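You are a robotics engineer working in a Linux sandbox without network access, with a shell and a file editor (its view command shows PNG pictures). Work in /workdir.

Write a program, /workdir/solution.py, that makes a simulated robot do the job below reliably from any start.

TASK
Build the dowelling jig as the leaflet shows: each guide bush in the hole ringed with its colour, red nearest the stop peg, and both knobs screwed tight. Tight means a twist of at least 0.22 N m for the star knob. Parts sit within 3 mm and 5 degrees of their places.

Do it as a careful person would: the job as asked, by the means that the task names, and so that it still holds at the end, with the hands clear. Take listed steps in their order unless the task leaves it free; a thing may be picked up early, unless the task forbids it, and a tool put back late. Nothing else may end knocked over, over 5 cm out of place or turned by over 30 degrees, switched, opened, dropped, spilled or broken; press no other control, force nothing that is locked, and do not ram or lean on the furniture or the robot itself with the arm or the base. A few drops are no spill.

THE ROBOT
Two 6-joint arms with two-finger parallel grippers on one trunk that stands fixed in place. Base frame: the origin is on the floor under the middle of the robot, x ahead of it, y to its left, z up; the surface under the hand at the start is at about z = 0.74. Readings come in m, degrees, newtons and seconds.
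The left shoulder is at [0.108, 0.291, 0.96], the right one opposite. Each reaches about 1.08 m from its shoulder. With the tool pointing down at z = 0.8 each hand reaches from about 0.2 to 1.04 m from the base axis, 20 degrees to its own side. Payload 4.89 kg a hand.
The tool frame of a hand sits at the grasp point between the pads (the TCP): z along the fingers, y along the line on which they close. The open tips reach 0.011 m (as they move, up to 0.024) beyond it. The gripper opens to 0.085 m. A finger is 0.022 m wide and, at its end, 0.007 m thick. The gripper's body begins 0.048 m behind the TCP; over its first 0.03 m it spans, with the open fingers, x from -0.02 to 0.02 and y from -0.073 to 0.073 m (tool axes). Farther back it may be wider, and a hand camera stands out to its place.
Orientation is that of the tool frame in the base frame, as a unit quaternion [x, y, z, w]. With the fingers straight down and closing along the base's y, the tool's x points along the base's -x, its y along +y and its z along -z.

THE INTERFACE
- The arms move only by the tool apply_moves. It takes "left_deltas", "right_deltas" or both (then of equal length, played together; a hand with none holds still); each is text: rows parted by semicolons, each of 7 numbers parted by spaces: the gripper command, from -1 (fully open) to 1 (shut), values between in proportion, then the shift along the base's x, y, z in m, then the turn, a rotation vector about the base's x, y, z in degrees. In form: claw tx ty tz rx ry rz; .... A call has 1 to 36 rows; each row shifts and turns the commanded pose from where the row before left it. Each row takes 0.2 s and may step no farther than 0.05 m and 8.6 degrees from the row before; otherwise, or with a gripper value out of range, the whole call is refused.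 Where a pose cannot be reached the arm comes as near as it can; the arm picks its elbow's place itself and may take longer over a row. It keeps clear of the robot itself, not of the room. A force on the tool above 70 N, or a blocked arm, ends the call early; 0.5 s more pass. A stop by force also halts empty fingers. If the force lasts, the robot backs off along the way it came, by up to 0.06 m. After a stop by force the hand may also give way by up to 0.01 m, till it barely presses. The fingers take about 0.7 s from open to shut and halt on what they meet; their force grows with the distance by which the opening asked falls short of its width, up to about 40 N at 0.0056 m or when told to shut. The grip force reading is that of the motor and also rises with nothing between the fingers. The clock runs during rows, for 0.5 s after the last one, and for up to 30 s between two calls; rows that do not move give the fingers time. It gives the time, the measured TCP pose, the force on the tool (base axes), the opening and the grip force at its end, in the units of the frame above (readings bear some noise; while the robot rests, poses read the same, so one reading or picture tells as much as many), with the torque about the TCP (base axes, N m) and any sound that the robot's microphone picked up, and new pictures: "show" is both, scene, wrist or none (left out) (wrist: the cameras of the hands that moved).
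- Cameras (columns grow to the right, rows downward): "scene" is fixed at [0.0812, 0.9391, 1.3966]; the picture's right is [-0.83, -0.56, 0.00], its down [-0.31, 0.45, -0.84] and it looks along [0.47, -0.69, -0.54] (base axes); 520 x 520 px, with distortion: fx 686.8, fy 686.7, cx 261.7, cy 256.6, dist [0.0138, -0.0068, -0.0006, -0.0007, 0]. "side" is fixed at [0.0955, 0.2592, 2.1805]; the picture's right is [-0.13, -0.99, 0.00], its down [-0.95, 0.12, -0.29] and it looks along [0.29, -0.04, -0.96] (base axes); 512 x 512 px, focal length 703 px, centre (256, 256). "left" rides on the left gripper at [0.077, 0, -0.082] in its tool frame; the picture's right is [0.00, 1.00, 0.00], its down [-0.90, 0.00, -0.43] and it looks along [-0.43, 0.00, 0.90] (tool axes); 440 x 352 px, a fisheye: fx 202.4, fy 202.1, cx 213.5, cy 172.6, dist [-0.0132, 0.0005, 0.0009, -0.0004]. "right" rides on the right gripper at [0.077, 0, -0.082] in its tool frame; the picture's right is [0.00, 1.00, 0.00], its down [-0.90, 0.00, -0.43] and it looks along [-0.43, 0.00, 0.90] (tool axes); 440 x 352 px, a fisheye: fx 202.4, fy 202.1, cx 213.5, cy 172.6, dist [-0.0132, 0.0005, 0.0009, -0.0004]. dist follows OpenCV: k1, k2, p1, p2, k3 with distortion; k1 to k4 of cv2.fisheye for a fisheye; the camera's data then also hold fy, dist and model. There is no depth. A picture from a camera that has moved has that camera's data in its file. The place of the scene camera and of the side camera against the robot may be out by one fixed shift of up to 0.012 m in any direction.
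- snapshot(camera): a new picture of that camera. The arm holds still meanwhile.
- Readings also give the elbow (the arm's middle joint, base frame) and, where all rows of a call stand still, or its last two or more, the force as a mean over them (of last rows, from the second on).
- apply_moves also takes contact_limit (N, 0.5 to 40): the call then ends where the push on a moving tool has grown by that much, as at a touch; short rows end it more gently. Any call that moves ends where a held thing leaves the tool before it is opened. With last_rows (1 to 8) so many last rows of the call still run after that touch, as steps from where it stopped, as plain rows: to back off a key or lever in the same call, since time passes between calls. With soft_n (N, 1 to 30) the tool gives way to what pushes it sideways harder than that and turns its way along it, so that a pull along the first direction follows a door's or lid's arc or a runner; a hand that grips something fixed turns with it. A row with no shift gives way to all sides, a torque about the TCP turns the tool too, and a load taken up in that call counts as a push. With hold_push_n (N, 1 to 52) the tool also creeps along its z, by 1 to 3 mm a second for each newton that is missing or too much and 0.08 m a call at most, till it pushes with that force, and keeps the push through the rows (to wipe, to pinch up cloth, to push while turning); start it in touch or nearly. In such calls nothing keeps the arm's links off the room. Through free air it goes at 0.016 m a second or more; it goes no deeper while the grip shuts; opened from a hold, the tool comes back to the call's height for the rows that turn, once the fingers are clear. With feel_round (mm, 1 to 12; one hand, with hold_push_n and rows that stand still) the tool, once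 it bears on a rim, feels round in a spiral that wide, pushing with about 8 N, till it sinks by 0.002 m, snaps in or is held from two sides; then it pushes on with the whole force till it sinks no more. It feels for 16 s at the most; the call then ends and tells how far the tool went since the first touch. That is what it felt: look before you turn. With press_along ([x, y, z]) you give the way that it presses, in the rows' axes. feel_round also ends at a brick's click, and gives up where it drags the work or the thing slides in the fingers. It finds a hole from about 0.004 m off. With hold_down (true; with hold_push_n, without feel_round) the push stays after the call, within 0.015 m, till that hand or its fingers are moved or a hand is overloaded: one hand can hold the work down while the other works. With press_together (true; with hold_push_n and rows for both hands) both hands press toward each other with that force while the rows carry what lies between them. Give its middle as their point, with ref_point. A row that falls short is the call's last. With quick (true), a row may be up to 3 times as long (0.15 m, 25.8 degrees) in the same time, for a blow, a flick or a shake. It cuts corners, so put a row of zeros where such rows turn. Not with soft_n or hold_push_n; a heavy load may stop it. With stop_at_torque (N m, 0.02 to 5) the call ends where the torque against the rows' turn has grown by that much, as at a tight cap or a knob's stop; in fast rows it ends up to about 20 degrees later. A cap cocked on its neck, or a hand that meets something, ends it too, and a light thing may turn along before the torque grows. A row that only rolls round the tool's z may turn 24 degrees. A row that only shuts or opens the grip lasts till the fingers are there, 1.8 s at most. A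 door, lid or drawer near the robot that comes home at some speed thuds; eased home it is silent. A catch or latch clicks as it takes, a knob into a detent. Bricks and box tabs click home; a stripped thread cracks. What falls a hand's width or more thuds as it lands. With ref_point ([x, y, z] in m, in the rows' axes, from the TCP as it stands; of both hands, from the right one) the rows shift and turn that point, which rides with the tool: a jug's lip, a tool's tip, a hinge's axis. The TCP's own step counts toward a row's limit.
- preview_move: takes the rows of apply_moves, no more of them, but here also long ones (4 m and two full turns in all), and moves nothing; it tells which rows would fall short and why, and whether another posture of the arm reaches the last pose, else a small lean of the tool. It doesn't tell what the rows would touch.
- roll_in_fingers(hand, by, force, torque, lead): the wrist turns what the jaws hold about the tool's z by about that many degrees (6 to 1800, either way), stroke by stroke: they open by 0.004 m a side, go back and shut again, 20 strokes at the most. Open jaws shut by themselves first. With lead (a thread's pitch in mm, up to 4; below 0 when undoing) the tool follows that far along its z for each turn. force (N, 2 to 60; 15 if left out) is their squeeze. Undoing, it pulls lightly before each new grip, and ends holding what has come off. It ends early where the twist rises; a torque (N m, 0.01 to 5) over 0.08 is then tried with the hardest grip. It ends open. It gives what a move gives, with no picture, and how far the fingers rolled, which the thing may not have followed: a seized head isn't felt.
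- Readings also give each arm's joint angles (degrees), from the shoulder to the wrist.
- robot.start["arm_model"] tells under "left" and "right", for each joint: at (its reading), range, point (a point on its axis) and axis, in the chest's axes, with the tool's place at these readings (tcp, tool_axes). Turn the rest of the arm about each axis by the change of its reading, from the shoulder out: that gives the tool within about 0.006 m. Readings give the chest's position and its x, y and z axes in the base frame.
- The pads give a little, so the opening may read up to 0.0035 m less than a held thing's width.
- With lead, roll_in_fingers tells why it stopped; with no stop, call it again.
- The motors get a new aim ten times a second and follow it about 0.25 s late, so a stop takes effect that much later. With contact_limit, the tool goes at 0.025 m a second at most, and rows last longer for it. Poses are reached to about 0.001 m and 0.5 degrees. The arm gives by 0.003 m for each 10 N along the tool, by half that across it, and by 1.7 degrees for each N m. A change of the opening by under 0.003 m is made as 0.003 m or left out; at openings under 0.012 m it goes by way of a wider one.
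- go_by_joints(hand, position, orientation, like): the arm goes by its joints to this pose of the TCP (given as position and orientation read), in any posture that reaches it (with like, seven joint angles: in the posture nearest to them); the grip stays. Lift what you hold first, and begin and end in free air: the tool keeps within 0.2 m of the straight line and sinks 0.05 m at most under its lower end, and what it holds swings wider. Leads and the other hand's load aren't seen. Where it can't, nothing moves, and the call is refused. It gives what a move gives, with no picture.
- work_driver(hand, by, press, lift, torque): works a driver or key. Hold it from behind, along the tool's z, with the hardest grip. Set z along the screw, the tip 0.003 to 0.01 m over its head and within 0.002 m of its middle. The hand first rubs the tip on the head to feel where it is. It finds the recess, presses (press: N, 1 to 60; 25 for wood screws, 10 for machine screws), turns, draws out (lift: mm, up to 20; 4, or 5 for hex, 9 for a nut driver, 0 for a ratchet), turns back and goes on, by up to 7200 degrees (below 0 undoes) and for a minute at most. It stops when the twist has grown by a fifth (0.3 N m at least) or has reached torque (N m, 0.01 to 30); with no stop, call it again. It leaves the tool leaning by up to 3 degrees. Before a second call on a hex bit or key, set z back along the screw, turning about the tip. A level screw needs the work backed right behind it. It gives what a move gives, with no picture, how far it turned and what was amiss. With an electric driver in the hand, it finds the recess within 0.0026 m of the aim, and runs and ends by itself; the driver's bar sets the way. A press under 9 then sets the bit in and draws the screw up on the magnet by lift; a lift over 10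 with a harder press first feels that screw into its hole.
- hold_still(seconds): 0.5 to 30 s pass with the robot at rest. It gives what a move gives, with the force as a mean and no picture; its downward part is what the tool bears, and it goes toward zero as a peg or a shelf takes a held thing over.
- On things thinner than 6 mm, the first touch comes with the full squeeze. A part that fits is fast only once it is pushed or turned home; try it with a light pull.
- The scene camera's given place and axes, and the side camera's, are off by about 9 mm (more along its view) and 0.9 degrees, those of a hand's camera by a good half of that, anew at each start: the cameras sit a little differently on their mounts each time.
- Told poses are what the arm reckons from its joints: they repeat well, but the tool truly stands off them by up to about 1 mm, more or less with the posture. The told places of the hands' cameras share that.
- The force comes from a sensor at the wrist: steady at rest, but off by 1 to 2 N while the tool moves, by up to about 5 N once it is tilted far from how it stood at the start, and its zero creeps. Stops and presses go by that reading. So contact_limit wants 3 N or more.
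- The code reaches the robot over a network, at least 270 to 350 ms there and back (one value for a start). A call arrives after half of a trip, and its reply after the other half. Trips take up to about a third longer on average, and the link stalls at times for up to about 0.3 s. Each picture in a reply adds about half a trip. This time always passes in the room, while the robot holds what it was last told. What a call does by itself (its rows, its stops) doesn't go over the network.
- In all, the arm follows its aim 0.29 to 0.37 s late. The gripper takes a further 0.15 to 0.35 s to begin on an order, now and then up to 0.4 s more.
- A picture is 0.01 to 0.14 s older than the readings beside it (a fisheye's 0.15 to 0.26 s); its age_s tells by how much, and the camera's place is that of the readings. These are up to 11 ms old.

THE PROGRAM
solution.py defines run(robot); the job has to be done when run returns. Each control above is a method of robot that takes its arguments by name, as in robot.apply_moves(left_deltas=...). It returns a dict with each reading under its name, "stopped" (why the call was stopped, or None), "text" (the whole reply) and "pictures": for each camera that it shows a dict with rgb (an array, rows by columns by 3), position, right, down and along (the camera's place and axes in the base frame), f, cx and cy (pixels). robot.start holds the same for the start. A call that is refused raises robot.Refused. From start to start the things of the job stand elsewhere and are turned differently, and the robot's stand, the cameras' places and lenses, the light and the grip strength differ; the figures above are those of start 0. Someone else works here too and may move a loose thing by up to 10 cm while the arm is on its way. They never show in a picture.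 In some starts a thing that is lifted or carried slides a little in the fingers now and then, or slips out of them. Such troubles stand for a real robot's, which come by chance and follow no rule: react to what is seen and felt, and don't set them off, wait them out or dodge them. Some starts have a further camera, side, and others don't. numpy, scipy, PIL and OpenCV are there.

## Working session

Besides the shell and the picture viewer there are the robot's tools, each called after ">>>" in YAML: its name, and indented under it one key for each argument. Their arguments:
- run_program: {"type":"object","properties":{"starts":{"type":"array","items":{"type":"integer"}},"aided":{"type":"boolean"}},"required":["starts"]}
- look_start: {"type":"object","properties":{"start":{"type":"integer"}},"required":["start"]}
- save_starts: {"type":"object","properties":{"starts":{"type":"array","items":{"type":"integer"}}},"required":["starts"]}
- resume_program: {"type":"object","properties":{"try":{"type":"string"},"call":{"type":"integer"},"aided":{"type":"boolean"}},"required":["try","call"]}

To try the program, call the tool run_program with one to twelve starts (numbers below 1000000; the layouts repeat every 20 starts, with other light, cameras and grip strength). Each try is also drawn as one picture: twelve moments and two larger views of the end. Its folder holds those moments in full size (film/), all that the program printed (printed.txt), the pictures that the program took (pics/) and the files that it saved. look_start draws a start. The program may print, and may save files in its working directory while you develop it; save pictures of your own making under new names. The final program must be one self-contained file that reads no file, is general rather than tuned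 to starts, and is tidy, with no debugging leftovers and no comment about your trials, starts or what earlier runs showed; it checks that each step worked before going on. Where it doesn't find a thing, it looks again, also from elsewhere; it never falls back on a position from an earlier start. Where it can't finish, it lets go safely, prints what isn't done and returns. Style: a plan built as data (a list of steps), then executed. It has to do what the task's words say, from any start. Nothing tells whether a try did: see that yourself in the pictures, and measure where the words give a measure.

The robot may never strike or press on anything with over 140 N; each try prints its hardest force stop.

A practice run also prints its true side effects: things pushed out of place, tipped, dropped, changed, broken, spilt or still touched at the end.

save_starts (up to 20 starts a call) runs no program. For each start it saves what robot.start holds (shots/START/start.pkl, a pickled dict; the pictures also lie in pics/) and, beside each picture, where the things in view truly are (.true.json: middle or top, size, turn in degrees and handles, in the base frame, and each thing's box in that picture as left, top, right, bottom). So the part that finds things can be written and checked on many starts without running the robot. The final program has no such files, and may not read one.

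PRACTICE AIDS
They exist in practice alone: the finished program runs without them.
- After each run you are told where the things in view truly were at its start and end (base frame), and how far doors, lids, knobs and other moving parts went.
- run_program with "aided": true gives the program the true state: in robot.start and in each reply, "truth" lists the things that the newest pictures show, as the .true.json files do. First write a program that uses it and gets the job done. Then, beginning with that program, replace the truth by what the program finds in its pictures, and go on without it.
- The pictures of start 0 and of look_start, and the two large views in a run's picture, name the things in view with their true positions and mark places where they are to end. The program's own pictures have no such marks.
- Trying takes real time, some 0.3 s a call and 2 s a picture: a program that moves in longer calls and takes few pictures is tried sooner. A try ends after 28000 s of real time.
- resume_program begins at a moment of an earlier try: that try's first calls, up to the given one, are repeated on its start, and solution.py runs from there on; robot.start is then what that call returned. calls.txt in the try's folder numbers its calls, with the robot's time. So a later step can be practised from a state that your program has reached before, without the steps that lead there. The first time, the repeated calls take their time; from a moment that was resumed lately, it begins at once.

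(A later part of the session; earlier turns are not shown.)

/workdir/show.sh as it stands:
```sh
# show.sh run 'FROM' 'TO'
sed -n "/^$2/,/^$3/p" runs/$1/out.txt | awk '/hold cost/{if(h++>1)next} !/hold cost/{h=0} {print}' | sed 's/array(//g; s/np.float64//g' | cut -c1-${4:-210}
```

>>> run_program:
  starts: [205,206,208,210,211,212,213,214,215,216,217,218]

```text
start 205: the program ran to its end; ended at 1070 s after 215 calls; force stops 0; side effects: none; picture: runs/031_start205/film.png
truly, at the start (base frame, m): black jig base middle [0.671, -0.058, 0.787], turned -97.0 degrees; stop peg middle [0.534, 0.073, 0.75], turned -39.0 degrees; cherry fence middle [0.485, 0.08, 0.765], turned -90.0 degrees; red guide bush middle [0.552, -0.059, 0.753], turned 155.0 degrees; yellow guide bush middle [0.545, -0.174, 0.753], turned 148.0 degrees; blue guide bush middle [0.554, 0.01, 0.753], turned 173.0 degrees; maple guide bar middle [0.648, 0.303, 0.749], turned 136.0 degrees; walnut spacer middle [0.464, -0.373, 0.757], turned 101.0 degrees; wide washer middle [0.52, -0.323, 0.763], turned -90.0 degrees; walnut spacer middle [0.468, -0.195, 0.757], turned -140.0 degrees; wide washer middle [0.52, -0.387, 0.763], turned -90.0 degrees; star knob middle [0.707, -0.239, 0.751], turned 172.0 degrees; star knob middle [0.579, -0.254, 0.751], turned 109.0 degrees; dowelling jig leaflet middle [0.908, -0.008, 0.873], turned -97.0 degrees
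truly, at the end (base frame, m): black jig base middle [0.675, -0.059, 0.787], turned -100.0 degrees; stop peg middle [0.703, 0.009, 0.768], turned 17.0 degrees; cherry fence middle [0.724, -0.067, 0.771], turned -100.0 degrees; red guide bush middle [0.702, -0.019, 0.814], turned 176.0 degrees; yellow guide bush middle [0.695, -0.063, 0.814], turned -146.0 degrees; blue guide bush middle [0.687, -0.107, 0.814], turned -124.0 degrees; maple guide bar middle [0.695, -0.063, 0.807], turned -100.0 degrees; walnut spacer middle [0.676, -0.166, 0.781], turned -85.0 degrees; wide washer middle [0.713, 0.041, 0.817], turned 5.0 degrees; walnut spacer middle [0.713, 0.04, 0.781], turned 16.0 degrees; wide washer middle [0.677, -0.165, 0.817], turned -24.0 degrees; star knob middle [0.713, 0.041, 0.83], turned 112.0 degrees; star knob middle [0.677, -0.166, 0.83], turned -131.0 degrees
Trouble: the star knob could not be gripped. | The jig is built.

start 206: the program ran to its end; ended at 895 s after 189 calls; force stops 0; side effects: none; picture: runs/031_start206/film.png
truly, at the start (base frame, m): black jig base middle [0.603, -0.083, 0.787], turned 86.0 degrees; stop peg middle [0.639, 0.191, 0.758], turned 7.0 degrees; cherry fence middle [0.442, 0.076, 0.764], turned -104.0 degrees; red guide bush middle [0.364, 0.131, 0.753], turned 37.0 degrees; yellow guide bush middle [0.739, 0.358, 0.753], turned 43.0 degrees; blue guide bush middle [0.507, 0.295, 0.753], turned -30.0 degrees; maple guide bar middle [0.647, 0.428, 0.749], turned 176.0 degrees; walnut spacer middle [0.367, -0.246, 0.757], turned 72.0 degrees; wide washer middle [0.47, -0.223, 0.763], turned -90.0 degrees; walnut spacer middle [0.489, -0.14, 0.757], turned 18.0 degrees; wide washer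 middle [0.47, -0.287, 0.763], turned -90.0 degrees; star knob middle [0.712, 0.105, 0.751], turned -30.0 degrees; star knob middle [0.694, -0.38, 0.751], turned -82.0 degrees; dowelling jig leaflet middle [0.905, 0.013, 0.873], turned -95.0 degrees
truly, at the end (base frame, m): black jig base middle [0.596, -0.084, 0.787], turned 82.0 degrees; stop peg middle [0.57, -0.153, 0.768], turned -82.0 degrees; cherry fence middle [0.546, -0.077, 0.771], turned -98.0 degrees; red guide bush middle [0.57, -0.125, 0.814], turned 0.0 degrees; yellow guide bush middle [0.576, -0.081, 0.814], turned -40.0 degrees; blue guide bush middle [0.583, -0.036, 0.814], turned -128.0 degrees; maple guide bar middle [0.576, -0.081, 0.807], turned 82.0 degrees; walnut spacer middle [0.592, 0.022, 0.781], turned 32.0 degrees; wide washer middle [0.561, -0.185, 0.817], turned -98.0 degrees; walnut spacer middle [0.561, -0.185, 0.781], turned 6.0 degrees; wide washer middle [0.591, 0.023, 0.817], turned -38.0 degrees; star knob middle [0.591, 0.023, 0.83], turned -130.0 degrees; star knob middle [0.561, -0.185, 0.83], turned -11.0 degrees
The jig is built.

start 208: the program ran to its end; ended at 1100 s after 216 calls; force stops 0; side effects: none; picture: runs/031_start208/film.png
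truly, at the start (base frame, m): black jig base middle [0.609, 0.102, 0.787], turned -14.0 degrees; stop peg middle [0.715, 0.229, 0.758], turned 178.0 degrees; cherry fence middle [0.365, 0.105, 0.759], turned -84.0 degrees; red guide bush middle [0.675, -0.048, 0.753], turned 52.0 degrees; yellow guide bush middle [0.581, 0.335, 0.753], turned 145.0 degrees; blue guide bush middle [0.517, 0.374, 0.753], turned 48.0 degrees; maple guide bar middle [0.698, 0.452, 0.749], turned 70.0 degrees; walnut spacer middle [0.549, -0.107, 0.757], turned -32.0 degrees; wide washer middle [0.47, -0.173, 0.763], turned -90.0 degrees; walnut spacer middle [0.634, -0.135, 0.757], turned 93.0 degrees; wide washer middle [0.47, -0.237, 0.763], turned -90.0 degrees; star knob middle [0.434, -0.106, 0.751], turned -23.0 degrees; star knob middle [0.48, -0.356, 0.751], turned -94.0 degrees
truly, at the end (base frame, m): black jig base middle [0.606, 0.105, 0.787], turned -21.0 degrees; stop peg middle [0.544, 0.145, 0.768], turned -127.0 degrees; cherry fence middle [0.623, 0.151, 0.771], turned -20.0 degrees; red guide bush middle [0.571, 0.139, 0.814], turned 59.0 degrees; yellow guide bush middle [0.613, 0.124, 0.814], turned 35.0 degrees; blue guide bush middle [0.655, 0.108, 0.814], turned 13.0 degrees; maple guide bar middle [0.613, 0.124, 0.807], turned -21.0 degrees; walnut spacer middle [0.515, 0.16, 0.781], turned -65.0 degrees; wide washer middle [0.515, 0.16, 0.817], turned -126.0 degrees; walnut spacer middle [0.711, 0.086, 0.781], turned 144.0 degrees; wide washer middle [0.711, 0.086, 0.817], turned -95.0 degrees; star knob middle [0.515, 0.16, 0.83], turned 9.0 degrees; star knob middle [0.711, 0.086, 0.83], turned -109.0 degrees
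Trouble: the spacer slipped out of the fingers. | The jig is built.

start 210: the program ran to its end; ended at 908 s after 187 calls; force stops 0; side effects: none; picture: runs/031_start210/film.png
truly, at the start (base frame, m): black jig base middle [0.595, -0.04, 0.787], turned -90.0 degrees; stop peg middle [0.835, 0.159, 0.758], turned 95.0 degrees; cherry fence middle [0.431, 0.086, 0.764], turned -72.0 degrees; red guide bush middle [0.393, -0.134, 0.753], turned -17.0 degrees; yellow guide bush middle [0.407, 0.359, 0.753], turned 17.0 degrees; blue guide bush middle [0.722, -0.04, 0.753], turned 92.0 degrees; maple guide bar middle [0.7, 0.326, 0.749], turned -39.0 degrees; walnut spacer middle [0.55, -0.224, 0.757], turned -170.0 degrees; wide washer middle [0.47, -0.273, 0.763], turned -90.0 degrees; walnut spacer middle [0.462, -0.146, 0.757], turned 172.0 degrees; wide washer middle [0.47, -0.337, 0.763], turned -90.0 degrees; star knob middle [0.709, -0.362, 0.751], turned -151.0 degrees; star knob middle [0.595, -0.338, 0.751], turned -108.0 degrees; dowelling jig leaflet middle [0.865, -0.142, 0.873], turned -93.0 degrees
truly, at the end (base frame, m): black jig base middle [0.596, -0.039, 0.787], turned -93.0 degrees; stop peg middle [0.616, 0.033, 0.768], turned 27.0 degrees; cherry fence middle [0.646, -0.041, 0.77], turned -93.0 degrees; red guide bush middle [0.619, 0.006, 0.814], turned -17.0 degrees; yellow guide bush middle [0.616, -0.039, 0.814], turned -92.0 degrees; blue guide bush middle [0.615, -0.084, 0.814], turned 165.0 degrees; maple guide bar middle [0.617, -0.039, 0.807], turned -93.0 degrees; walnut spacer middle [0.611, -0.144, 0.781], turned -169.0 degrees; wide washer middle [0.622, 0.065, 0.817], turned -32.0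 degrees; walnut spacer middle [0.622, 0.065, 0.781], turned 155.0 degrees; wide washer middle [0.611, -0.145, 0.817], turned -33.0 degrees; star knob middle [0.611, -0.144, 0.83], turned -125.0 degrees; star knob middle [0.622, 0.065, 0.83], turned -61.0 degrees
The jig is built.

start 211: the program ran to its end; ended at 3117 s after 430 calls; force stops 0; side effects: none; picture: runs/031_start211/film.png
truly, at the start (base frame, m): black jig base middle [0.695, 0.11, 0.787], turned -90.0 degrees; stop peg middle [0.798, 0.098, 0.758], turned -59.0 degrees; cherry fence middle [0.49, 0.322, 0.759], turned 89.0 degrees; red guide bush middle [0.64, 0.473, 0.753], turned -5.0 degrees; yellow guide bush middle [0.639, 0.358, 0.754], turned 125.0 degrees; blue guide bush middle [0.487, 0.159, 0.753], turned 90.0 degrees; maple guide bar middle [0.808, 0.438, 0.749], turned 16.0 degrees; walnut spacer middle [0.565, -0.055, 0.757], turned 34.0 degrees; wide washer middle [0.57, -0.123, 0.763], turned -90.0 degrees; walnut spacer middle [0.769, -0.079, 0.757], turned 39.0 degrees; wide washer middle [0.57, -0.187, 0.763], turned -90.0 degrees; star knob middle [0.819, -0.222, 0.751], turned -121.0 degrees; star knob middle [0.833, 0.012, 0.751], turned -151.0 degrees
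truly, at the end (base frame, m): black jig base middle [0.691, 0.119, 0.787], turned -91.0 degrees; stop peg middle [0.708, 0.19, 0.768], turned -131.0 degrees; cherry fence middle [0.741, 0.118, 0.771], turned -91.0 degrees; red guide bush middle [0.712, 0.164, 0.814], turned -20.0 degrees; yellow guide bush middle [0.712, 0.119, 0.814], turned -41.0 degrees; blue guide bush middle [0.711, 0.074, 0.814], turned -1.0 degrees; maple guide bar middle [0.711, 0.119, 0.807], turned -91.0 degrees; walnut spacer middle [0.71, 0.014, 0.781], turned -45.0 degrees; wide washer middle [0.712, 0.224, 0.817], turned -76.0 degrees; walnut spacer middle [0.712, 0.223, 0.781], turned 75.0 degrees; wide washer middle [0.709, 0.014, 0.817], turned -45.0 degrees; star knob middle [0.766, -0.136, 0.758], turned 1.0 degrees; star knob middle [0.712, 0.223, 0.83], turned 176.0 degrees
Trouble: the guide bar is not where it was. | Trouble: the star knob could not be gripped. | Trouble: the star knob slipped out of the fingers. | Trouble: no star knob is to be seen. | Trouble: no star knob is to be seen. | Trouble: no star knob is to be seen. | Trouble: no star knob is to be seen. | Trouble: no star knob is to be seen. | Trouble: no star knob is to be seen. | Trouble: no star knob is to be seen. | Trouble: no star knob is to be seen. | Stopped, as the second knob could not be fitted. | Not done: second knob

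start 212: the program ran to its end; ended at 943 s after 192 calls; force stops 0; side effects: none; picture: runs/031_start212/film.png
truly, at the start (base frame, m): black jig base middle [0.572, -0.028, 0.787], turned -54.0 degrees; stop peg middle [0.7, 0.168, 0.758], turned -93.0 degrees; cherry fence middle [0.385, 0.18, 0.765], turned -90.0 degrees; red guide bush middle [0.462, 0.174, 0.753], turned 49.0 degrees; yellow guide bush middle [0.648, 0.399, 0.753], turned -9.0 degrees; blue guide bush middle [0.611, 0.287, 0.753], turned 2.0 degrees; maple guide bar middle [0.551, 0.35, 0.749], turned 0.0 degrees; walnut spacer middle [0.651, -0.244, 0.757], turned 69.0 degrees; wide washer middle [0.42, -0.223, 0.763], turned -90.0 degrees; walnut spacer middle [0.578, -0.362, 0.757], turned -96.0 degrees; wide washer middle [0.42, -0.287, 0.763], turned -90.0 degrees; star knob middle [0.356, -0.06, 0.751], turned -67.0 degrees; star knob middle [0.562, -0.25, 0.751], turned 177.0 degrees; dowelling jig leaflet middle [0.844, 0.099, 0.873], turned -87.0 degrees
truly, at the end (base frame, m): black jig base middle [0.561, -0.036, 0.787], turned -57.0 degrees; stop peg middle [0.535, 0.033, 0.768], turned -136.0 degrees; cherry fence middle [0.602, -0.009, 0.771], turned -57.0 degrees; red guide bush middle [0.553, 0.013, 0.814], turned 109.0 degrees; yellow guide bush middle [0.577, -0.025, 0.814], turned -81.0 degrees; blue guide bush middle [0.602, -0.063, 0.814], turned 35.0 degrees; maple guide bar middle [0.578, -0.025, 0.807], turned -57.0 degrees; walnut spacer middle [0.521, 0.062, 0.781], turned 106.0 degrees; wide washer middle [0.521, 0.063, 0.817], turned -58.0 degrees; walnut spacer middle [0.634, -0.113, 0.781], turned -45.0 degrees; wide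 washer middle [0.634, -0.114, 0.817], turned -119.0 degrees; star knob middle [0.52, 0.063, 0.83], turned -86.0 degrees; star knob middle [0.635, -0.113, 0.83], turned 90.0 degrees
The jig is built.

start 213: the program ran to its end; ended at 1016 s after 219 calls; force stops 0; side effects: none; picture: runs/031_start213/film.png
truly, at the start (base frame, m): black jig base middle [0.581, -0.004, 0.787], turned 102.0 degrees; stop peg middle [0.756, 0.022, 0.758], turned -1.0 degrees; cherry fence middle [0.393, -0.039, 0.762], turned 73.0 degrees; red guide bush middle [0.717, 0.118, 0.753], turned 41.0 degrees; yellow guide bush middle [0.412, 0.272, 0.753], turned 40.0 degrees; blue guide bush middle [0.756, -0.045, 0.753], turned 119.0 degrees; maple guide bar middle [0.545, 0.36, 0.749], turned 171.0 degrees; walnut spacer middle [0.471, -0.225, 0.757], turned -177.0 degrees; wide washer middle [0.47, -0.273, 0.763], turned -90.0 degrees; walnut spacer middle [0.406, -0.297, 0.757], turned -72.0 degrees; wide washer middle [0.47, -0.337, 0.763], turned -90.0 degrees; star knob middle [0.602, -0.207, 0.751], turned -92.0 degrees; star knob middle [0.668, -0.342, 0.751], turned -97.0 degrees
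truly, at the end (base frame, m): black jig base middle [0.577, -0.007, 0.787], turned 101.0 degrees; stop peg middle [0.575, -0.081, 0.768], turned 70.0 degrees; cherry fence middle [0.528, -0.016, 0.771], turned 101.0 degrees; red guide bush middle [0.566, -0.055, 0.814], turned 68.0 degrees; yellow guide bush middle [0.557, -0.011, 0.814], turned -38.0 degrees; blue guide bush middle [0.548, 0.034, 0.814], turned 45.0 degrees; maple guide bar middle [0.557, -0.011, 0.807], turned 101.0 degrees; walnut spacer middle [0.578, -0.114, 0.781], turned 107.0 degrees; wide washer middle [0.577, -0.113, 0.817], turned -50.0 degrees; walnut spacer middle [0.537, 0.092, 0.781], turned -64.0 degrees; wide washer middle [0.537, 0.093, 0.817], turned -20.0 degrees; star knob middle [0.578, -0.114, 0.83], turned -113.0 degrees; star knob middle [0.536, 0.092, 0.83], turned -47.0 degrees
Trouble: the blue bush slipped out of the fingers. | The jig is built.

start 214: the program ran to its end; ended at 1052 s after 206 calls; force stops 0; side effects: none; picture: runs/031_start214/film.png
truly, at the start (base frame, m): black jig base middle [0.495, 0.01, 0.787], turned -90.0 degrees; stop peg middle [0.382, -0.101, 0.758], turned 85.0 degrees; cherry fence middle [0.284, 0.006, 0.759], turned 99.0 degrees; red guide bush middle [0.625, 0.114, 0.753], turned 154.0 degrees; yellow guide bush middle [0.708, 0.158, 0.753], turned -57.0 degrees; blue guide bush middle [0.518, 0.311, 0.753], turned -137.0 degrees; maple guide bar middle [0.459, 0.435, 0.749], turned 87.0 degrees; walnut spacer middle [0.622, 0.027, 0.757], turned 11.0 degrees; wide washer middle [0.37, -0.223, 0.763], turned -90.0 degrees; walnut spacer middle [0.462, -0.177, 0.757], turned 107.0 degrees;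 wide washer middle [0.37, -0.287, 0.763], turned -90.0 degrees; star knob middle [0.535, -0.263, 0.751], turned 106.0 degrees; star knob middle [0.436, -0.238, 0.751], turned -43.0 degrees; dowelling jig leaflet middle [0.807, -0.107, 0.873], turned -86.0 degrees
truly, at the end (base frame, m): black jig base middle [0.502, 0.013, 0.787], turned -95.0 degrees; stop peg middle [0.525, 0.083, 0.768], turned 126.0 degrees; cherry fence middle [0.552, 0.008, 0.77], turned 85.0 degrees; red guide bush middle [0.527, 0.055, 0.814], turned 149.0 degrees; yellow guide bush middle [0.522, 0.01, 0.814], turned -93.0 degrees; blue guide bush middle [0.519, -0.034, 0.814], turned 128.0 degrees; maple guide bar middle [0.523, 0.01, 0.807], turned -95.0 degrees; walnut spacer middle [0.531, 0.115, 0.781], turned -160.0 degrees; wide washer middle [0.532, 0.115, 0.817], turned -34.0 degrees; walnut spacer middle [0.512, -0.094, 0.781], turned 39.0 degrees; wide washer middle [0.512, -0.094, 0.817], turned -36.0 degrees; star knob middle [0.532, 0.115, 0.83], turned -179.0 degrees; star knob middle [0.513, -0.094, 0.83], turned -14.0 degrees
Trouble: the star knob is not where it was. | The jig is built.

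start 215: the program ran to its end; ended at 951 s after 197 calls; force stops 0; side effects: none; picture: runs/031_start215/film.png
truly, at the start (base frame, m): black jig base middle [0.667, -0.084, 0.787], turned -136.0 degrees; stop peg middle [0.441, -0.15, 0.758], turned -97.0 degrees; cherry fence middle [0.45, 0.139, 0.751], turned 88.0 degrees; red guide bush middle [0.641, 0.333, 0.753], turned -48.0 degrees; yellow guide bush middle [0.658, 0.176, 0.753], turned 39.0 degrees; blue guide bush middle [0.436, -0.067, 0.753], turned -81.0 degrees; maple guide bar middle [0.673, 0.248, 0.749], turned -7.0 degrees; walnut spacer middle [0.615, -0.426, 0.757], turned 136.0 degrees; wide washer middle [0.52, -0.323, 0.763], turned -90.0 degrees; walnut spacer middle [0.794, -0.375, 0.757], turned -25.0 degrees; wide washer middle [0.52, -0.387, 0.763], turned -90.0 degrees; star knob middle [0.691, -0.379, 0.751], turned 10.0 degrees; star knob middle [0.447, -0.262, 0.751], turned -65.0 degrees
truly, at the end (base frame, m): black jig base middle [0.667, -0.089, 0.787], turned -140.0 degrees; stop peg middle [0.733, -0.055, 0.768], turned -102.0 degrees; cherry fence middle [0.699, -0.127, 0.771], turned -140.0 degrees; red guide bush middle [0.714, -0.076, 0.814], turned -98.0 degrees; yellow guide bush middle [0.68, -0.104, 0.814], turned 154.0 degrees; blue guide bush middle [0.646, -0.133, 0.814], turned -70.0 degrees; maple guide bar middle [0.68, -0.105, 0.807], turned -140.0 degrees; walnut spacer middle [0.6, -0.171, 0.781], turned -78.0 degrees; wide washer middle [0.76, -0.036, 0.817], turned -65.0 degrees; walnut spacer middle [0.761, -0.036, 0.781], turned -72.0 degrees; wide washer middle [0.599, -0.171, 0.817], turned -50.0 degrees;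 star knob middle [0.76, -0.036, 0.83], turned 8.0 degrees; star knob middle [0.6, -0.172, 0.83], turned -47.0 degrees
The jig is built.

start 216: the program ran to its end; ended at 885 s after 185 calls; force stops 0; side effects: none; picture: runs/031_start216/film.png
truly, at the start (base frame, m): black jig base middle [0.69, 0.029, 0.787], turned 97.0 degrees; stop peg middle [0.474, 0.126, 0.758], turned -95.0 degrees; cherry fence middle [0.535, 0.18, 0.765], turned -90.0 degrees; red guide bush middle [0.826, 0.053, 0.753], turned 119.0 degrees; yellow guide bush middle [0.62, 0.385, 0.753], turned 145.0 degrees; blue guide bush middle [0.586, 0.278, 0.753], turned -12.0 degrees; maple guide bar middle [0.801, 0.342, 0.749], turned 148.0 degrees; walnut spacer middle [0.497, -0.164, 0.757], turned 54.0 degrees; wide washer middle [0.57, -0.223, 0.763], turned -90.0 degrees; walnut spacer middle [0.838, -0.088, 0.757], turned 117.0 degrees; wide washer middle [0.57, -0.287, 0.763], turned -90.0 degrees; star knob middle [0.636, -0.276, 0.751], turned -119.0 degrees; star knob middle [0.544, -0.067, 0.751], turned 115.0 degrees
truly, at the end (base frame, m): black jig base middle [0.688, 0.03, 0.787], turned 96.0 degrees; stop peg middle [0.68, -0.044, 0.768], turned -179.0 degrees; cherry fence middle [0.639, 0.024, 0.771], turned -84.0 degrees; red guide bush middle [0.673, -0.017, 0.814], turned 81.0 degrees; yellow guide bush middle [0.668, 0.028, 0.814], turned 60.0 degrees; blue guide bush middle [0.664, 0.073, 0.814], turned -51.0 degrees; maple guide bar middle [0.668, 0.028, 0.807], turned 96.0 degrees; walnut spacer middle [0.658, 0.132, 0.781], turned 50.0 degrees; wide washer middle [0.68, -0.077, 0.817], turned -84.0 degrees; walnut spacer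 middle [0.68, -0.077, 0.781], turned 111.0 degrees; wide washer middle [0.658, 0.132, 0.817], turned -21.0 degrees; star knob middle [0.657, 0.132, 0.83], turned -54.0 degrees; star knob middle [0.68, -0.077, 0.83], turned -178.0 degrees
The jig is built.

start 217: the program ran to its end; ended at 1069 s after 221 calls; force stops 0; side effects: none; picture: runs/031_start217/film.png
truly, at the start (base frame, m): black jig base middle [0.667, -0.026, 0.787], turned 105.0 degrees; stop peg middle [0.496, 0.014, 0.758], turned 50.0 degrees; cherry fence middle [0.373, -0.077, 0.759], turned 97.0 degrees; red guide bush middle [0.499, 0.244, 0.753], turned -69.0 degrees; yellow guide bush middle [0.511, 0.109, 0.753], turned 34.0 degrees; blue guide bush middle [0.658, 0.239, 0.753], turned 48.0 degrees; maple guide bar middle [0.554, 0.34, 0.749], turned -164.0 degrees; walnut spacer middle [0.728, -0.217, 0.757], turned 175.0 degrees; wide washer middle [0.47, -0.273, 0.763], turned -90.0 degrees; walnut spacer middle [0.615, -0.259, 0.757], turned -144.0 degrees; wide washer middle [0.47, -0.337, 0.763], turned -90.0 degrees; star knob middle [0.558, -0.379, 0.751], turned 53.0 degrees; star knob middle [0.544, -0.291, 0.751], turned -76.0 degrees; dowelling jig leaflet middle [0.9, -0.043, 0.873], turned -95.0 degrees
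truly, at the end (base frame, m): black jig base middle [0.674, -0.027, 0.787], turned 99.0 degrees; stop peg middle [0.669, -0.101, 0.768], turned 119.0 degrees; cherry fence middle [0.625, -0.035, 0.771], turned 99.0 degrees; red guide bush middle [0.661, -0.075, 0.814], turned -120.0 degrees; yellow guide bush middle [0.655, -0.031, 0.814], turned 13.0 degrees; blue guide bush middle [0.648, 0.014, 0.814], turned 42.0 degrees; maple guide bar middle [0.654, -0.031, 0.807], turned 99.0 degrees; walnut spacer middle [0.671, -0.134, 0.781], turned -156.0 degrees; wide washer middle [0.67, -0.134, 0.817], turned -126.0 degrees; walnut spacer middle [0.639, 0.073, 0.781], turned 100.0 degrees; wide washer middle [0.639, 0.073, 0.817], turned -21.0 degrees; star knob middle [0.638, 0.074, 0.83], turned 127.0 degrees; star knob middle [0.67, -0.134, 0.83], turned 7.0 degrees
Trouble: the spacer slipped out of the fingers. | The jig is built.

start 218: the program ran to its end; ended at 1078 s after 225 calls; force stops 0; side effects: none; picture: runs/031_start218/film.png
truly, at the start (base frame, m): black jig base middle [0.523, 0.033, 0.787], turned -80.0 degrees; stop peg middle [0.308, -0.064, 0.758], turned -69.0 degrees; cherry fence middle [0.333, 0.232, 0.759], turned -86.0 degrees; red guide bush middle [0.352, 0.069, 0.753], turned -45.0 degrees; yellow guide bush middle [0.423, 0.243, 0.753], turned -6.0 degrees; blue guide bush middle [0.693, 0.182, 0.753], turned -112.0 degrees; maple guide bar middle [0.595, 0.451, 0.749], turned 0.0 degrees; walnut spacer middle [0.367, 0.014, 0.757], turned 53.0 degrees; wide washer middle [0.42, -0.173, 0.763], turned -90.0 degrees; walnut spacer middle [0.361, -0.199, 0.757], turned 114.0 degrees; wide washer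 middle [0.42, -0.237, 0.763], turned -90.0 degrees; star knob middle [0.677, -0.051, 0.751], turned -145.0 degrees; star knob middle [0.527, -0.372, 0.751], turned -25.0 degrees; dowelling jig leaflet middle [0.853, 0.008, 0.873], turned -96.0 degrees
truly, at the end (base frame, m): black jig base middle [0.536, 0.037, 0.787], turned -88.0 degrees; stop peg middle [0.549, 0.11, 0.768], turned -82.0 degrees; cherry fence middle [0.586, 0.039, 0.771], turned -88.0 degrees; red guide bush middle [0.554, 0.083, 0.814], turned -56.0 degrees; yellow guide bush middle [0.556, 0.038, 0.814], turned -79.0 degrees; blue guide bush middle [0.557, -0.007, 0.814], turned -90.0 degrees; maple guide bar middle [0.556, 0.038, 0.807], turned -88.0 degrees; walnut spacer middle [0.553, 0.143, 0.781], turned 111.0 degrees; wide washer middle [0.553, 0.143, 0.817], turned -74.0 degrees; walnut spacer middle [0.56, -0.067, 0.781], turned 113.0 degrees; wide washer middle [0.559, -0.067, 0.817], turned -43.0 degrees; star knob middle [0.552, 0.143, 0.83], turned 179.0 degrees; star knob middle [0.559, -0.067, 0.83], turned 51.0 degrees
Trouble: the blue bush slipped out of the fingers. | The jig is built.
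```

```bash
cd /workdir; ls; bash show.sh 031_start211 'FIRST KNOB' 'XXX' | head -150
```

```text
build.sh
buildc.sh
buildd.sh
buildx.sh
chaos.py
chaos10.py
chaos2.py
chaos3.py
chaos4.py
chaos5.py
chaos6.py
chaos7.py
chaos8.py
chaos9.py
dbg.py
dev.py
ds.py
ed.py
ex1.py
ex2.py
ex3.py
ex4.py
ex5.py
ex6.py
fake.py
final.sh
final_copy.py
lib_both.py
lib_cal.py
lib_cam.py
lib_motion.py
lint.py
loads.py
mont.py
pics
runs
shots
show.sh
solution.py
src
src_028
start0
stat.sh
t1.py
t10.py
t11.py
t12.py
t13.py
t14.py
t15.py
t16.py
t17.py
t18.py
t19.py
t2.py
t20.py
t21.py
t22.py
t23.py
t24.py
t25.py
t26.py
t27.py
t28.py
t29.py
t3.py
t30.py
t31.py
t32.py
t33.py
t34.py
t35.py
t36.py
t37.py
t4.py
t4.sh
t5.py
t6.py
t7.py
t8.py
t9.py
tools_truth.py
v
verify.py
wrap.py
FIRST KNOB 178 657.7
  hold cost 0.33 left 45 [ 0.    0.   26.45] 46
  seen 0.52 [-0.41  1.65] 0
  seen 0.52 [ 0.05 -0.07] 0
  at [-0.29 -0.16  0.45] None
  grip 0.0408 34.6
  dragged [-4.45 19.5 ] [-3.54 19.61  0.9 ] [-1.1, -1.8, 3.3]
Trouble: the star knob could not be gripped.
star knob [(0.65, [829.64,  32.7 , 754.75]), 0)]
  again [(0.67, [829.45,  32.97, 754.75]), 0), (0.14, [871.51, 127.41, 757.82]), 46), (0.14, [864.33,  71.49, 757.82]), 46)]
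  hold cost 0.24 left -71 [ 0.    0.   26.45] 46
  seen 0.46 [0.22 0.08] 0
  seen 0.63 [0.15 0.17] 0
  at [0.48 0.47 0.25] None
  grip 0.0352 35.1
  load 0.62 [-0.07  0.51  0.12] [ 0.04  0.03 -0.11] 0.0352
  jig 0.52 [-0.76  1.32] -0.1 [0.51]
  load 0.64 [-0.08  0.01 -0.18] [ 0.    0.05 -0.01] 0.0352
  jig 0.56 [-0.05  0.32] 0.03 [0.55]
  lowered [-0.14  0.57  7.43] [-0.09 -0.25 -0.04] [-1.6, 1.0, 1.3] -0.01 0.0352 ['stopped in rowhe tool changed by as much as was as']
  lowered [-0.14  0.57  7.43] [-0.09 -0.25 -0.04] [-1.1, 0.6, 0.4] 0.0 0.0352 ['stopped in rowhe tool changed by as much as was as']
  rolled [711.5 223.5 850.3] ['strokes: 6'] : 970.0
  rolled [712.4 224.1 847.4] ['strokes: 6'] : 900.0
  rolled [712.  224.5 847.1] ['stopped: the twist at the wrist rose to the torque asked for'] : 303.0
  jig 0.63 [-3.14  2.32] -2.0 [0.58]
  placed 0.59 [ 0.5  -0.51 -0.35] 0.7
SECOND KNOB 221 1029.3
  hold cost 0.17 right -7 [ 0.    0.   26.45] 46
  seen 0.64 [0.23 0.43] 0
  seen 0.63 [-0.32 -0.1 ] 0
  at [-0.44  0.19 -0.15] None
  grip 0.0352 34.6
  DROP stopped in row 15 (right hand): the held thing left the tool; the commanded pose is now the measured one [698.84   0.02 928.15] 0.0
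Trouble: the star knob slipped out of the fingers.
star knob [(0.27, [ 766.13, -141.35,  758.25]), 90)]
  again [(0.27, [ 766.17, -141.37,  758.25]), 90), (0.18, [705.31,  -5.19, 781.84]), 46), (0.14, [725.59, 258.2 , 757.82]), 46)]
star knob [(0.27, [ 766.17, -141.37,  758.25]), 90)]
  again [(0.23, [ 766.24, -140.93,  758.25]), 90), (0.18, [705.25,  -5.21, 781.84]), 46)]
star knob [(0.23, [ 766.24, -140.93,  758.25]), 90)]
  again [(0.22, [ 766.16, -140.98,  758.25]), 90), (0.18, [705.25,  -5.21, 781.84]), 46)]
Trouble: no star knob is to be seen.
star knob [(0.28, [ 766.36, -141.22,  758.25]), 90)]
  again [(0.25, [ 766.23, -140.78,  758.25]), 90), (0.18, [705.72,  -5.39, 781.84]), 46), (0.13, [746.82, 259.17, 754.75]), 0)]
star knob [(0.25, [ 766.23, -140.78,  758.25]), 90)]
  again [(0.23, [ 771.1 , -132.55,  757.82]), 46), (0.18, [705.72,  -5.39, 781.84]), 46)]
star knob [(0.23, [ 771.1 , -132.55,  757.82]), 46)]
  again [(0.21, [ 771.24, -132.8 ,  757.82]), 46), (0.18, [705.72,  -5.38, 781.84]), 46)]
Trouble: no star knob is to be seen.
star knob [(0.28, [ 766.55, -140.86,  758.25]), 90)]
  again [(0.28, [ 766.21, -140.53,  758.25]), 90), (0.18, [704.46,  -5.01, 781.84]), 46), (0.13, [700.33, 246.23, 781.84]), 46)]
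star knob [(0.28, [ 766.21, -140.53,  758.25]), 90)]
  again [(0.26, [ 765.71, -140.9 ,  758.25]), 90), (0.17, [704.1 ,  -5.16, 781.84]), 46)]
star knob [(0.26, [ 765.71, -140.9 ,  758.25]), 90)]
  again [(0.22, [ 766.21, -141.  ,  758.25]), 90), (0.17, [704.1 ,  -5.16, 781.84]), 46)]
Trouble: no star knob is to be seen.
star knob [(0.22, [ 766.42, -141.06,  758.25]), 90)]
  again [(0.26, [ 766.31, -140.97,  758.25]), 90), (0.19, [705.89,  -5.46, 781.84]), 46), (0.15, [725.04, 258.11, 757.82]), 46)]
star knob [(0.26, [ 766.31, -140.97,  758.25]), 90)]
  again [(0.23, [ 766.24, -140.88,  758.25]), 90), (0.19, [705.89,  -5.46, 781.84]), 46)]
star knob [(0.23, [ 766.24, -140.88,  758.25]), 90)]
  again [(0.21, [ 767.1 , -144.75,  757.82]), 46), (0.19, [705.89,  -5.46, 781.84]), 46)]
Trouble: no star knob is to be seen.
star knob [(0.27, [ 766.44, -141.49,  758.25]), 90)]
  again [(0.27, [ 766.24, -140.83,  758.25]), 90), (0.19, [705.86,  -5.52, 781.84]), 46), (0.12, [748.45, 259.56, 758.25]), 90)]
star knob [(0.27, [ 766.24, -140.83,  758.25]), 90)]
  again [(0.23, [ 765.94, -140.94,  758.25]), 90), (0.19, [705.86,  -5.52, 781.84]), 46)]
star knob [(0.23, [ 765.94, -140.94,  758.25]), 90)]
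  again [(0.23, [ 766.75, -140.35,  758.25]), 90), (0.18, [706.02,  -5.62, 781.84]), 46)]
Trouble: no star knob is to be seen.
star knob [(0.31, [ 766.29, -141.21,  758.25]), 90)]
  again [(0.26, [ 766.27, -140.72,  758.25]), 90), (0.17, [713.73,  -4.73, 781.84]), 46), (0.15, [464.83, 669.04, 757.82]), 46)]
star knob [(0.26, [ 766.27, -140.72,  758.25]), 90)]
  again [(0.23, [ 771.36, -132.56,  757.82]), 46), (0.17, [713.73,  -4.73, 781.84]), 46)]
star knob [(0.23, [ 771.36, -132.56,  757.82]), 46)]
  again [(0.22, [ 771.35, -133.09,  757.82]), 46), (0.18, [704.79,  -5.18, 781.84]), 46)]
Trouble: no star knob is to be seen.
star knob [(0.22, [ 766.47, -141.21,  758.25]), 90)]
  again [(0.26, [ 766.19, -140.97,  758.25]), 90), (0.17, [705.19,  -5.13, 781.84]), 46), (0.16, [725.33, 259.25, 757.82]), 46)]
star knob [(0.26, [ 766.19, -140.97,  758.25]), 90)]
  again [(0.23, [ 766.17, -140.86,  758.25]), 90), (0.17, [705.27,  -5.12, 781.84]), 46)]
star knob [(0.23, [ 766.17, -140.86,  758.25]), 90)]
  again [(0.22, [ 766.13, -141.01,  758.25]), 90), (0.17, [705.27,  -5.12, 781.84]), 46)]
Trouble: no star knob is to be seen.
star knob [(0.29, [ 766.49, -141.58,  758.25]), 90)]
  again [(0.26, [ 766.17, -141.14,  758.25]), 90), (0.16, [705.48,  -5.62, 781.84]), 46), (0.15, [728.37, 258.73, 757.82]), 46)]
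star knob [(0.26, [ 766.17, -141.14,  758.25]), 90)]
  again [(0.23, [ 765.95, -140.85,  758.25]), 90), (0.16, [705.48,  -5.62, 781.84]), 46)]
star knob [(0.23, [ 765.95, -140.85,  758.25]), 90)]
  again [(0.22, [ 765.88, -141.09,  758.25]), 90), (0.16, [705.48,  -5.62, 781.84]), 46)]
Trouble: no star knob is to be seen.
Stopped, as the second knob could not be fitted.
Not done: second knob
```

```bash
cd /workdir; wc -l src/*.py; cat src/40_finding.py
```

```text
  254 src/10_geometry.py
  234 src/20_views.py
  124 src/30_fitting.py
  215 src/40_finding.py
  191 src/50_arms.py
  248 src/60_bench.py
  429 src/70_steps.py
  113 src/80_plan.py
 1808 total


# ---------------------------------------------------------------- finding things on the table

class Chart(Picture):
    """Views merged into one picture from above, which is sharp at one height."""
    BOUNDS, STEP = (0.14, 1.14, -0.72, 0.72), 2 * MM

    def __init__(self, views, z):
        super().__init__()
        self.grid = ground_grid(self.BOUNDS, self.STEP, z)
        total, weight = np.zeros(self.grid.shape), np.zeros(self.grid.shape[:2])
        for view in views:
            near = np.linalg.norm(self.grid - view.eye, axis=-1) < 0.7
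            pixels, rays = view.project(self.grid[near]), self.grid[near] - view.eye
            trust = (rays[:, 2] / (rays ** 2).sum(1)) ** 4 * (sample(view.clear, pixels) > 0.99)
            total[near] += trust[:, None] * sample(view.logs, pixels)
            weight[near] += trust
        self.seen = weight > 0
        self.logs = (total / (weight[..., None] + 1e-9)).astype(np.float32)

    def project(self, points):
        return (points[..., :2] - self.grid[0, 0, :2])[..., ::-1] / self.STEP

    def area(self, points, margin=0.0):
        """The cells within a margin of the points' convex hull."""
        hull = cv2.convexHull(np.round(self.project(points)).astype(np.int32))
        mask = cv2.fillConvexPoly(np.zeros(self.seen.shape, np.uint8), hull, 1)
        return cv2.polylines(mask, [hull], True, 1, int(2 * margin / self.STEP) + 1) > 0

    def patch_heat(self, paint, corners, yaw):
        """How much a patch of this paint and outline would stand out from its surroundings, at each cell."""
        rim = max(5, int(np.ptp(corners, axis=0).min() / self.STEP / 4))
        half = int(np.linalg.norm(corners, axis=1).max() / self.STEP) + rim + 1
        cells = (corners @ turn(Z, yaw)[:2, :2].T)[:, ::-1] / self.STEP + half
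        inside = cv2.fillPoly(np.zeros((2 * half + 1,) * 2, np.float32), [np.round(cells).astype(np.int32)], 1)
        around = cv2.dilate(inside, disc(rim)) - inside
        return cv2.filter2D(self.signal(paint), -1, inside / inside.sum() - around / around.sum())

    def ring_heat(self, paint, corners):
        """How much of a round border of this paint shows about each cell, less what straight edges account for."""
        cells, spokes = self.project(self.grid), corners[::2, ::-1] / self.STEP
        heat = blur(np.mean([self.border_match(paint, cells + 0.65 * spoke, None, cells + spoke + 2 * unit(spoke))
                             for spoke in spokes], axis=0), 0.7)
        ends = np.round(15 * unit(circle(1)[:14])).astype(int)
        lines = [cv2.line(np.zeros((31, 31), np.uint8), 15 - end, 15 + end, 1) for end in ends]
        return heat - np.max([cv2.morphologyEx(heat, cv2.MORPH_OPEN, line) for line in lines], axis=0)

    def peaks(self, paint, corners, yaws, allowed, count):
        """The poses at which an outline fits best; a round one has no yaws."""
        heats = [self.patch_heat(paint, corners, yaw) for yaw in yaws] or [self.ring_heat(paint, corners)]
        heat, best = np.max(heats, axis=0) * allowed, np.argmax(heats, axis=0)
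        poses = []
        while len(poses) < count and heat.max() > 0.08:
            cell = np.unravel_index(heat.argmax(), heat.shape)
            poses.append(flat_pose(*self.grid[cell], yaws[best[cell]] if yaws else 0))
            heat[self.area(carry(poses[-1], np.c_[corners, np.zeros(len(corners))]), 8 * MM)] = 0
        return poses


def table_top(views):
    """The corners of the table."""
    chart = Chart(views, TABLE)
    bare = cv2.morphologyEx((chart.signal('table') * chart.seen > 0.6).astype(np.uint8), cv2.MORPH_OPEN, disc(4))
    _, labels, stats, _ = cv2.connectedComponentsWithStats(bare)
    points = chart.grid[labels == 1 + stats[1:, cv2.CC_STAT_AREA].argmax()]
    return cv2.boxPoints(cv2.minAreaRect(points[:, :2].astype(np.float32)))


def best_views(views, point, blockers, count):
    """The nearest views that show a point."""
    def shows(view):
        hidden = any(other.hides(view.eye, point[None], 0, 0.9)[0] for other in blockers)
        return sample(view.clear, view.project(point[None]))[0] > 0.99 and not hidden
    return sorted(filter(shows, views), key=lambda view: np.linalg.norm(view.eye - point))[:count]


def fit_leaflet(pose, views):
    views, axes = best_views(views, pose[:3, 3], [], 6), turn(Z, yaw_of(pose))[:3, :3]
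    fit = refine(LEAFLET, pose, views, [], (20, 20, 0.1, 3, 0.1, 4), axes, reaches=(8, 6, 4, 3))
    return Thing(LEAFLET, fit.pose, edge_match(LEAFLET, fit.pose, views, [], width=3)[0])


def find_leaflet(views):
    chart = Chart(views, TABLE)
    feet = chart.peaks('paper', rectangle(-210, 210, 0, 40), range(-140, -39, 4), chart.seen, 6)
    fits = [fit_leaflet(foot @ turn(X, LEAFLET_SLOPE), views) for foot in feet]
    print('  leaflets', np.array([f.match for f in fits]))  # DEV
    return max((fit for fit in fits if fit.match > LEAFLET.least_match), key=lambda fit: fit.match, default=None)


def resting_poses(kind, spot, tilt):
    """The poses in which a part may rest on a spot, tilted so about its x axis."""
    if kind.long:
        ends = (0, 180) if kind.period == 360 or tilt == 90 else (0,)
        yaws = [yaw_of(spot) + end + skew for end in ends for skew in (-3, -1, 1, 3)]
    else:
        yaws = np.arange(0, 360, 20) if tilt % 180 else np.arange(0, max(kind.period, 1), 6)
    tipped = Thing(kind, turn(X, tilt))
    resting = shift(*-tipped.foot) @ tipped.pose
    return [flat_pose(*spot[:3, 3], yaw) @ resting for yaw in yaws]


def identify(kind, spot, views, blockers):
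    """The pose near a spot that fits a kind of part best. A short part seldom leans, a long one may."""
    views = best_views(views, spot[:3, 3] + kind.deck * Z, blockers, 4)
    resting, leaning = (4, 4, 0.1, 0.2, 0.2, 6), (4, 4, 3, 5, 5, 6)
    radius = (16 if kind.long else 8) * MM
    fits = []
    for tilt in kind.tilts:
        for guess in slide_search(kind, resting_poses(kind, spot, tilt), views, blockers, radius)[:2]:
            for freedom, doubt in [(leaning, 0)] if kind.long else [(resting, 0), (leaning, 0.12)]:
                fit = refine(kind, guess.pose, views, blockers, freedom)
                afloat = fit.foot[2] - spot[2, 3]
                unlikely = ramp(abs(afloat), 3 * MM, 12 * MM) * (afloat < 0 or not kind.long)
                fit.match -= doubt + 0.04 * (60 < tilt < 135) + 0.2 * unlikely
                fit.match *= not fit.clashes(blockers)
                fits.append(fit)
    return max(fits, key=lambda fit: fit.match)


def settled(thing, level):
    """The thing set square and down on a level, where it is that nearly."""
    kind, pose = thing.kind, thing.pose
    for tilt in kind.tilts:
        upright = pose @ turn(X, -tilt)
        propped = kind.long and abs(pose[2, 0]) > 1.5 * DEG
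        if lean_of(upright) < 13 and not propped or not kind.width:
            pose = flat_pose(*thing.middle, yaw_of(upright)) @ turn(X, tilt) @ shift(*-kind.middle)
            afloat = (Thing(kind, pose).foot[2] if tilt else pose[2, 3]) - level
            return Thing(kind, shift(z=-afloat * (afloat < 3 * MM)) @ pose, thing.match)
    return thing


def follow(thing, views, blockers, rise=0.1, tip=0.05):
    """The thing as new views show it, within 1 cm of where it was. It may have risen (mm) and tipped (degrees)."""
    kind = thing.kind
    skews = (-2, 0, 2) if kind.long else np.arange(0, max(kind.period, 1), 6)
    poses = [turn_about(thing.middle, Z, skew) @ thing.pose for skew in skews]
    guess = slide_search(kind, poses, views, blockers, 10 * MM)[0]
    return refine(kind, guess.pose, views, blockers, (3, 3, rise, tip, tip, 3), reaches=(3, 2, 1.5, 1.5))


def free_area(chart, table, known):
    """The cells of the table that are not behind the leaflet or taken up by a part."""
    area = chart.area(table)
    for other in known:
        if other.kind is LEAFLET:
            area &= ~chart.area(np.r_[other.cloud(), other.cloud() + X], 0.01)
        elif other.kind.width:
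            area &= ~chart.area(other.cloud())
    return area


def bulk(values):
    """The span of the values, without thin tails."""
    density = (np.abs(values[:, None] - values[::5]) < 3).sum(1)
    dense = values[density > 0.4 * density.max()]
    return dense.min(), dense.max()


def find_racks(views, table, known):
    """The pale blocks on the table that are none of the known things."""
    chart = Chart(views, TABLE + RACK_HEIGHT * MM)
    pale = (np.maximum(chart.signal('pale'), chart.signal('paper')) > 0.5) & free_area(chart, table, known)
    blocks = cv2.morphologyEx(pale.astype(np.uint8), cv2.MORPH_CLOSE, disc(2))
    for contour in cv2.findContours(blocks, cv2.RETR_LIST, cv2.CHAIN_APPROX_NONE)[0]:
        if len(contour) < 150:
            cv2.fillPoly(blocks, [contour], 1)
    count, labels = cv2.connectedComponents(cv2.morphologyEx(blocks, cv2.MORPH_OPEN, disc(6)))
    racks = []
    for points in (chart.grid[labels == label] for label in range(1, count)):
        x, y, _ = points.mean(0)
        along = np.linalg.eigh(np.cov(points[:, :2].T))[1][:, 1]
        pose = flat_pose(x, y, TABLE, np.arctan2(along[1], along[0]) / DEG)
        spans = [bulk(values) for values in carry(invert(pose), points).T[:2] / MM]
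        if np.ptp(spans[0]) > 45 and cv2.pointPolygonTest(table, (x, y), True) > 0.035:
            racks.append(Thing(Kind('rack', 'pale', [Prism(rectangle(*spans[0], *spans[1]), 0, RACK_HEIGHT)]), pose))
    return racks


def search(kind, views, table, known, count, support=None):
    """The likeliest places of a kind of part, on the table or a support, clear of known things; the best first."""
    top = kind.solids[0]
    level = support.pose[2, 3] + support.kind.deck if support else TABLE + kind.perch
    chart = Chart(views, level + top.z - 3 * MM)
    in_the_way = [other for other in known if not support or other.top > level + MM]
    allowed = free_area(chart, table, in_the_way)
    if support:
        allowed &= chart.area(support.cloud())
    elif kind.perch:
        allowed &= np.any([chart.area(other.cloud(), 0.03) for other in known if other.kind.name == 'rack'], axis=0)
    if kind.long:
        peaks = chart.peaks(kind.paint, top.corners, range(0, 180, 4), allowed, count + 4)
        spots = [at_height(peak, level) for peak in peaks]
    else:
        glances = []
        rings, patches = (chart.peaks(kind.paint, top.corners, yaws, allowed, n) for yaws, n in (([], 30), ([0], 8)))
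        for peak in rings + patches:
            nearest = best_views(views, peak[:3, 3], known, 4)
            glances += slide_search(kind, [at_height(peak, level)], nearest, known, 6 * MM)
        spots = []
        for glance in sorted(glances, key=lambda glance: -glance.match):
            if not glance.clashes(known) and all(distance(glance.pose, spot) > 3 * MM for spot in spots):
                spots.append(glance.pose)
        spots = spots[:count + 5]
    fits = [identify(kind, spot, views, known) for spot in spots]
    fits += [identify(kind, shift(*fit.middle[:2], level), views, known) for fit in fits
             if fit.match > 0.3 and lean_of(fit.pose) > 20 and not kind.long]
    found = []
    for fit in sorted(fits, key=lambda fit: -fit.match):
        free = sample(allowed.astype(np.float32), chart.project(fit.middle[None]))[0] > 0.5
        if free and not fit.clashes(known + found):
            found.append(settled(fit, level))
    return found
```

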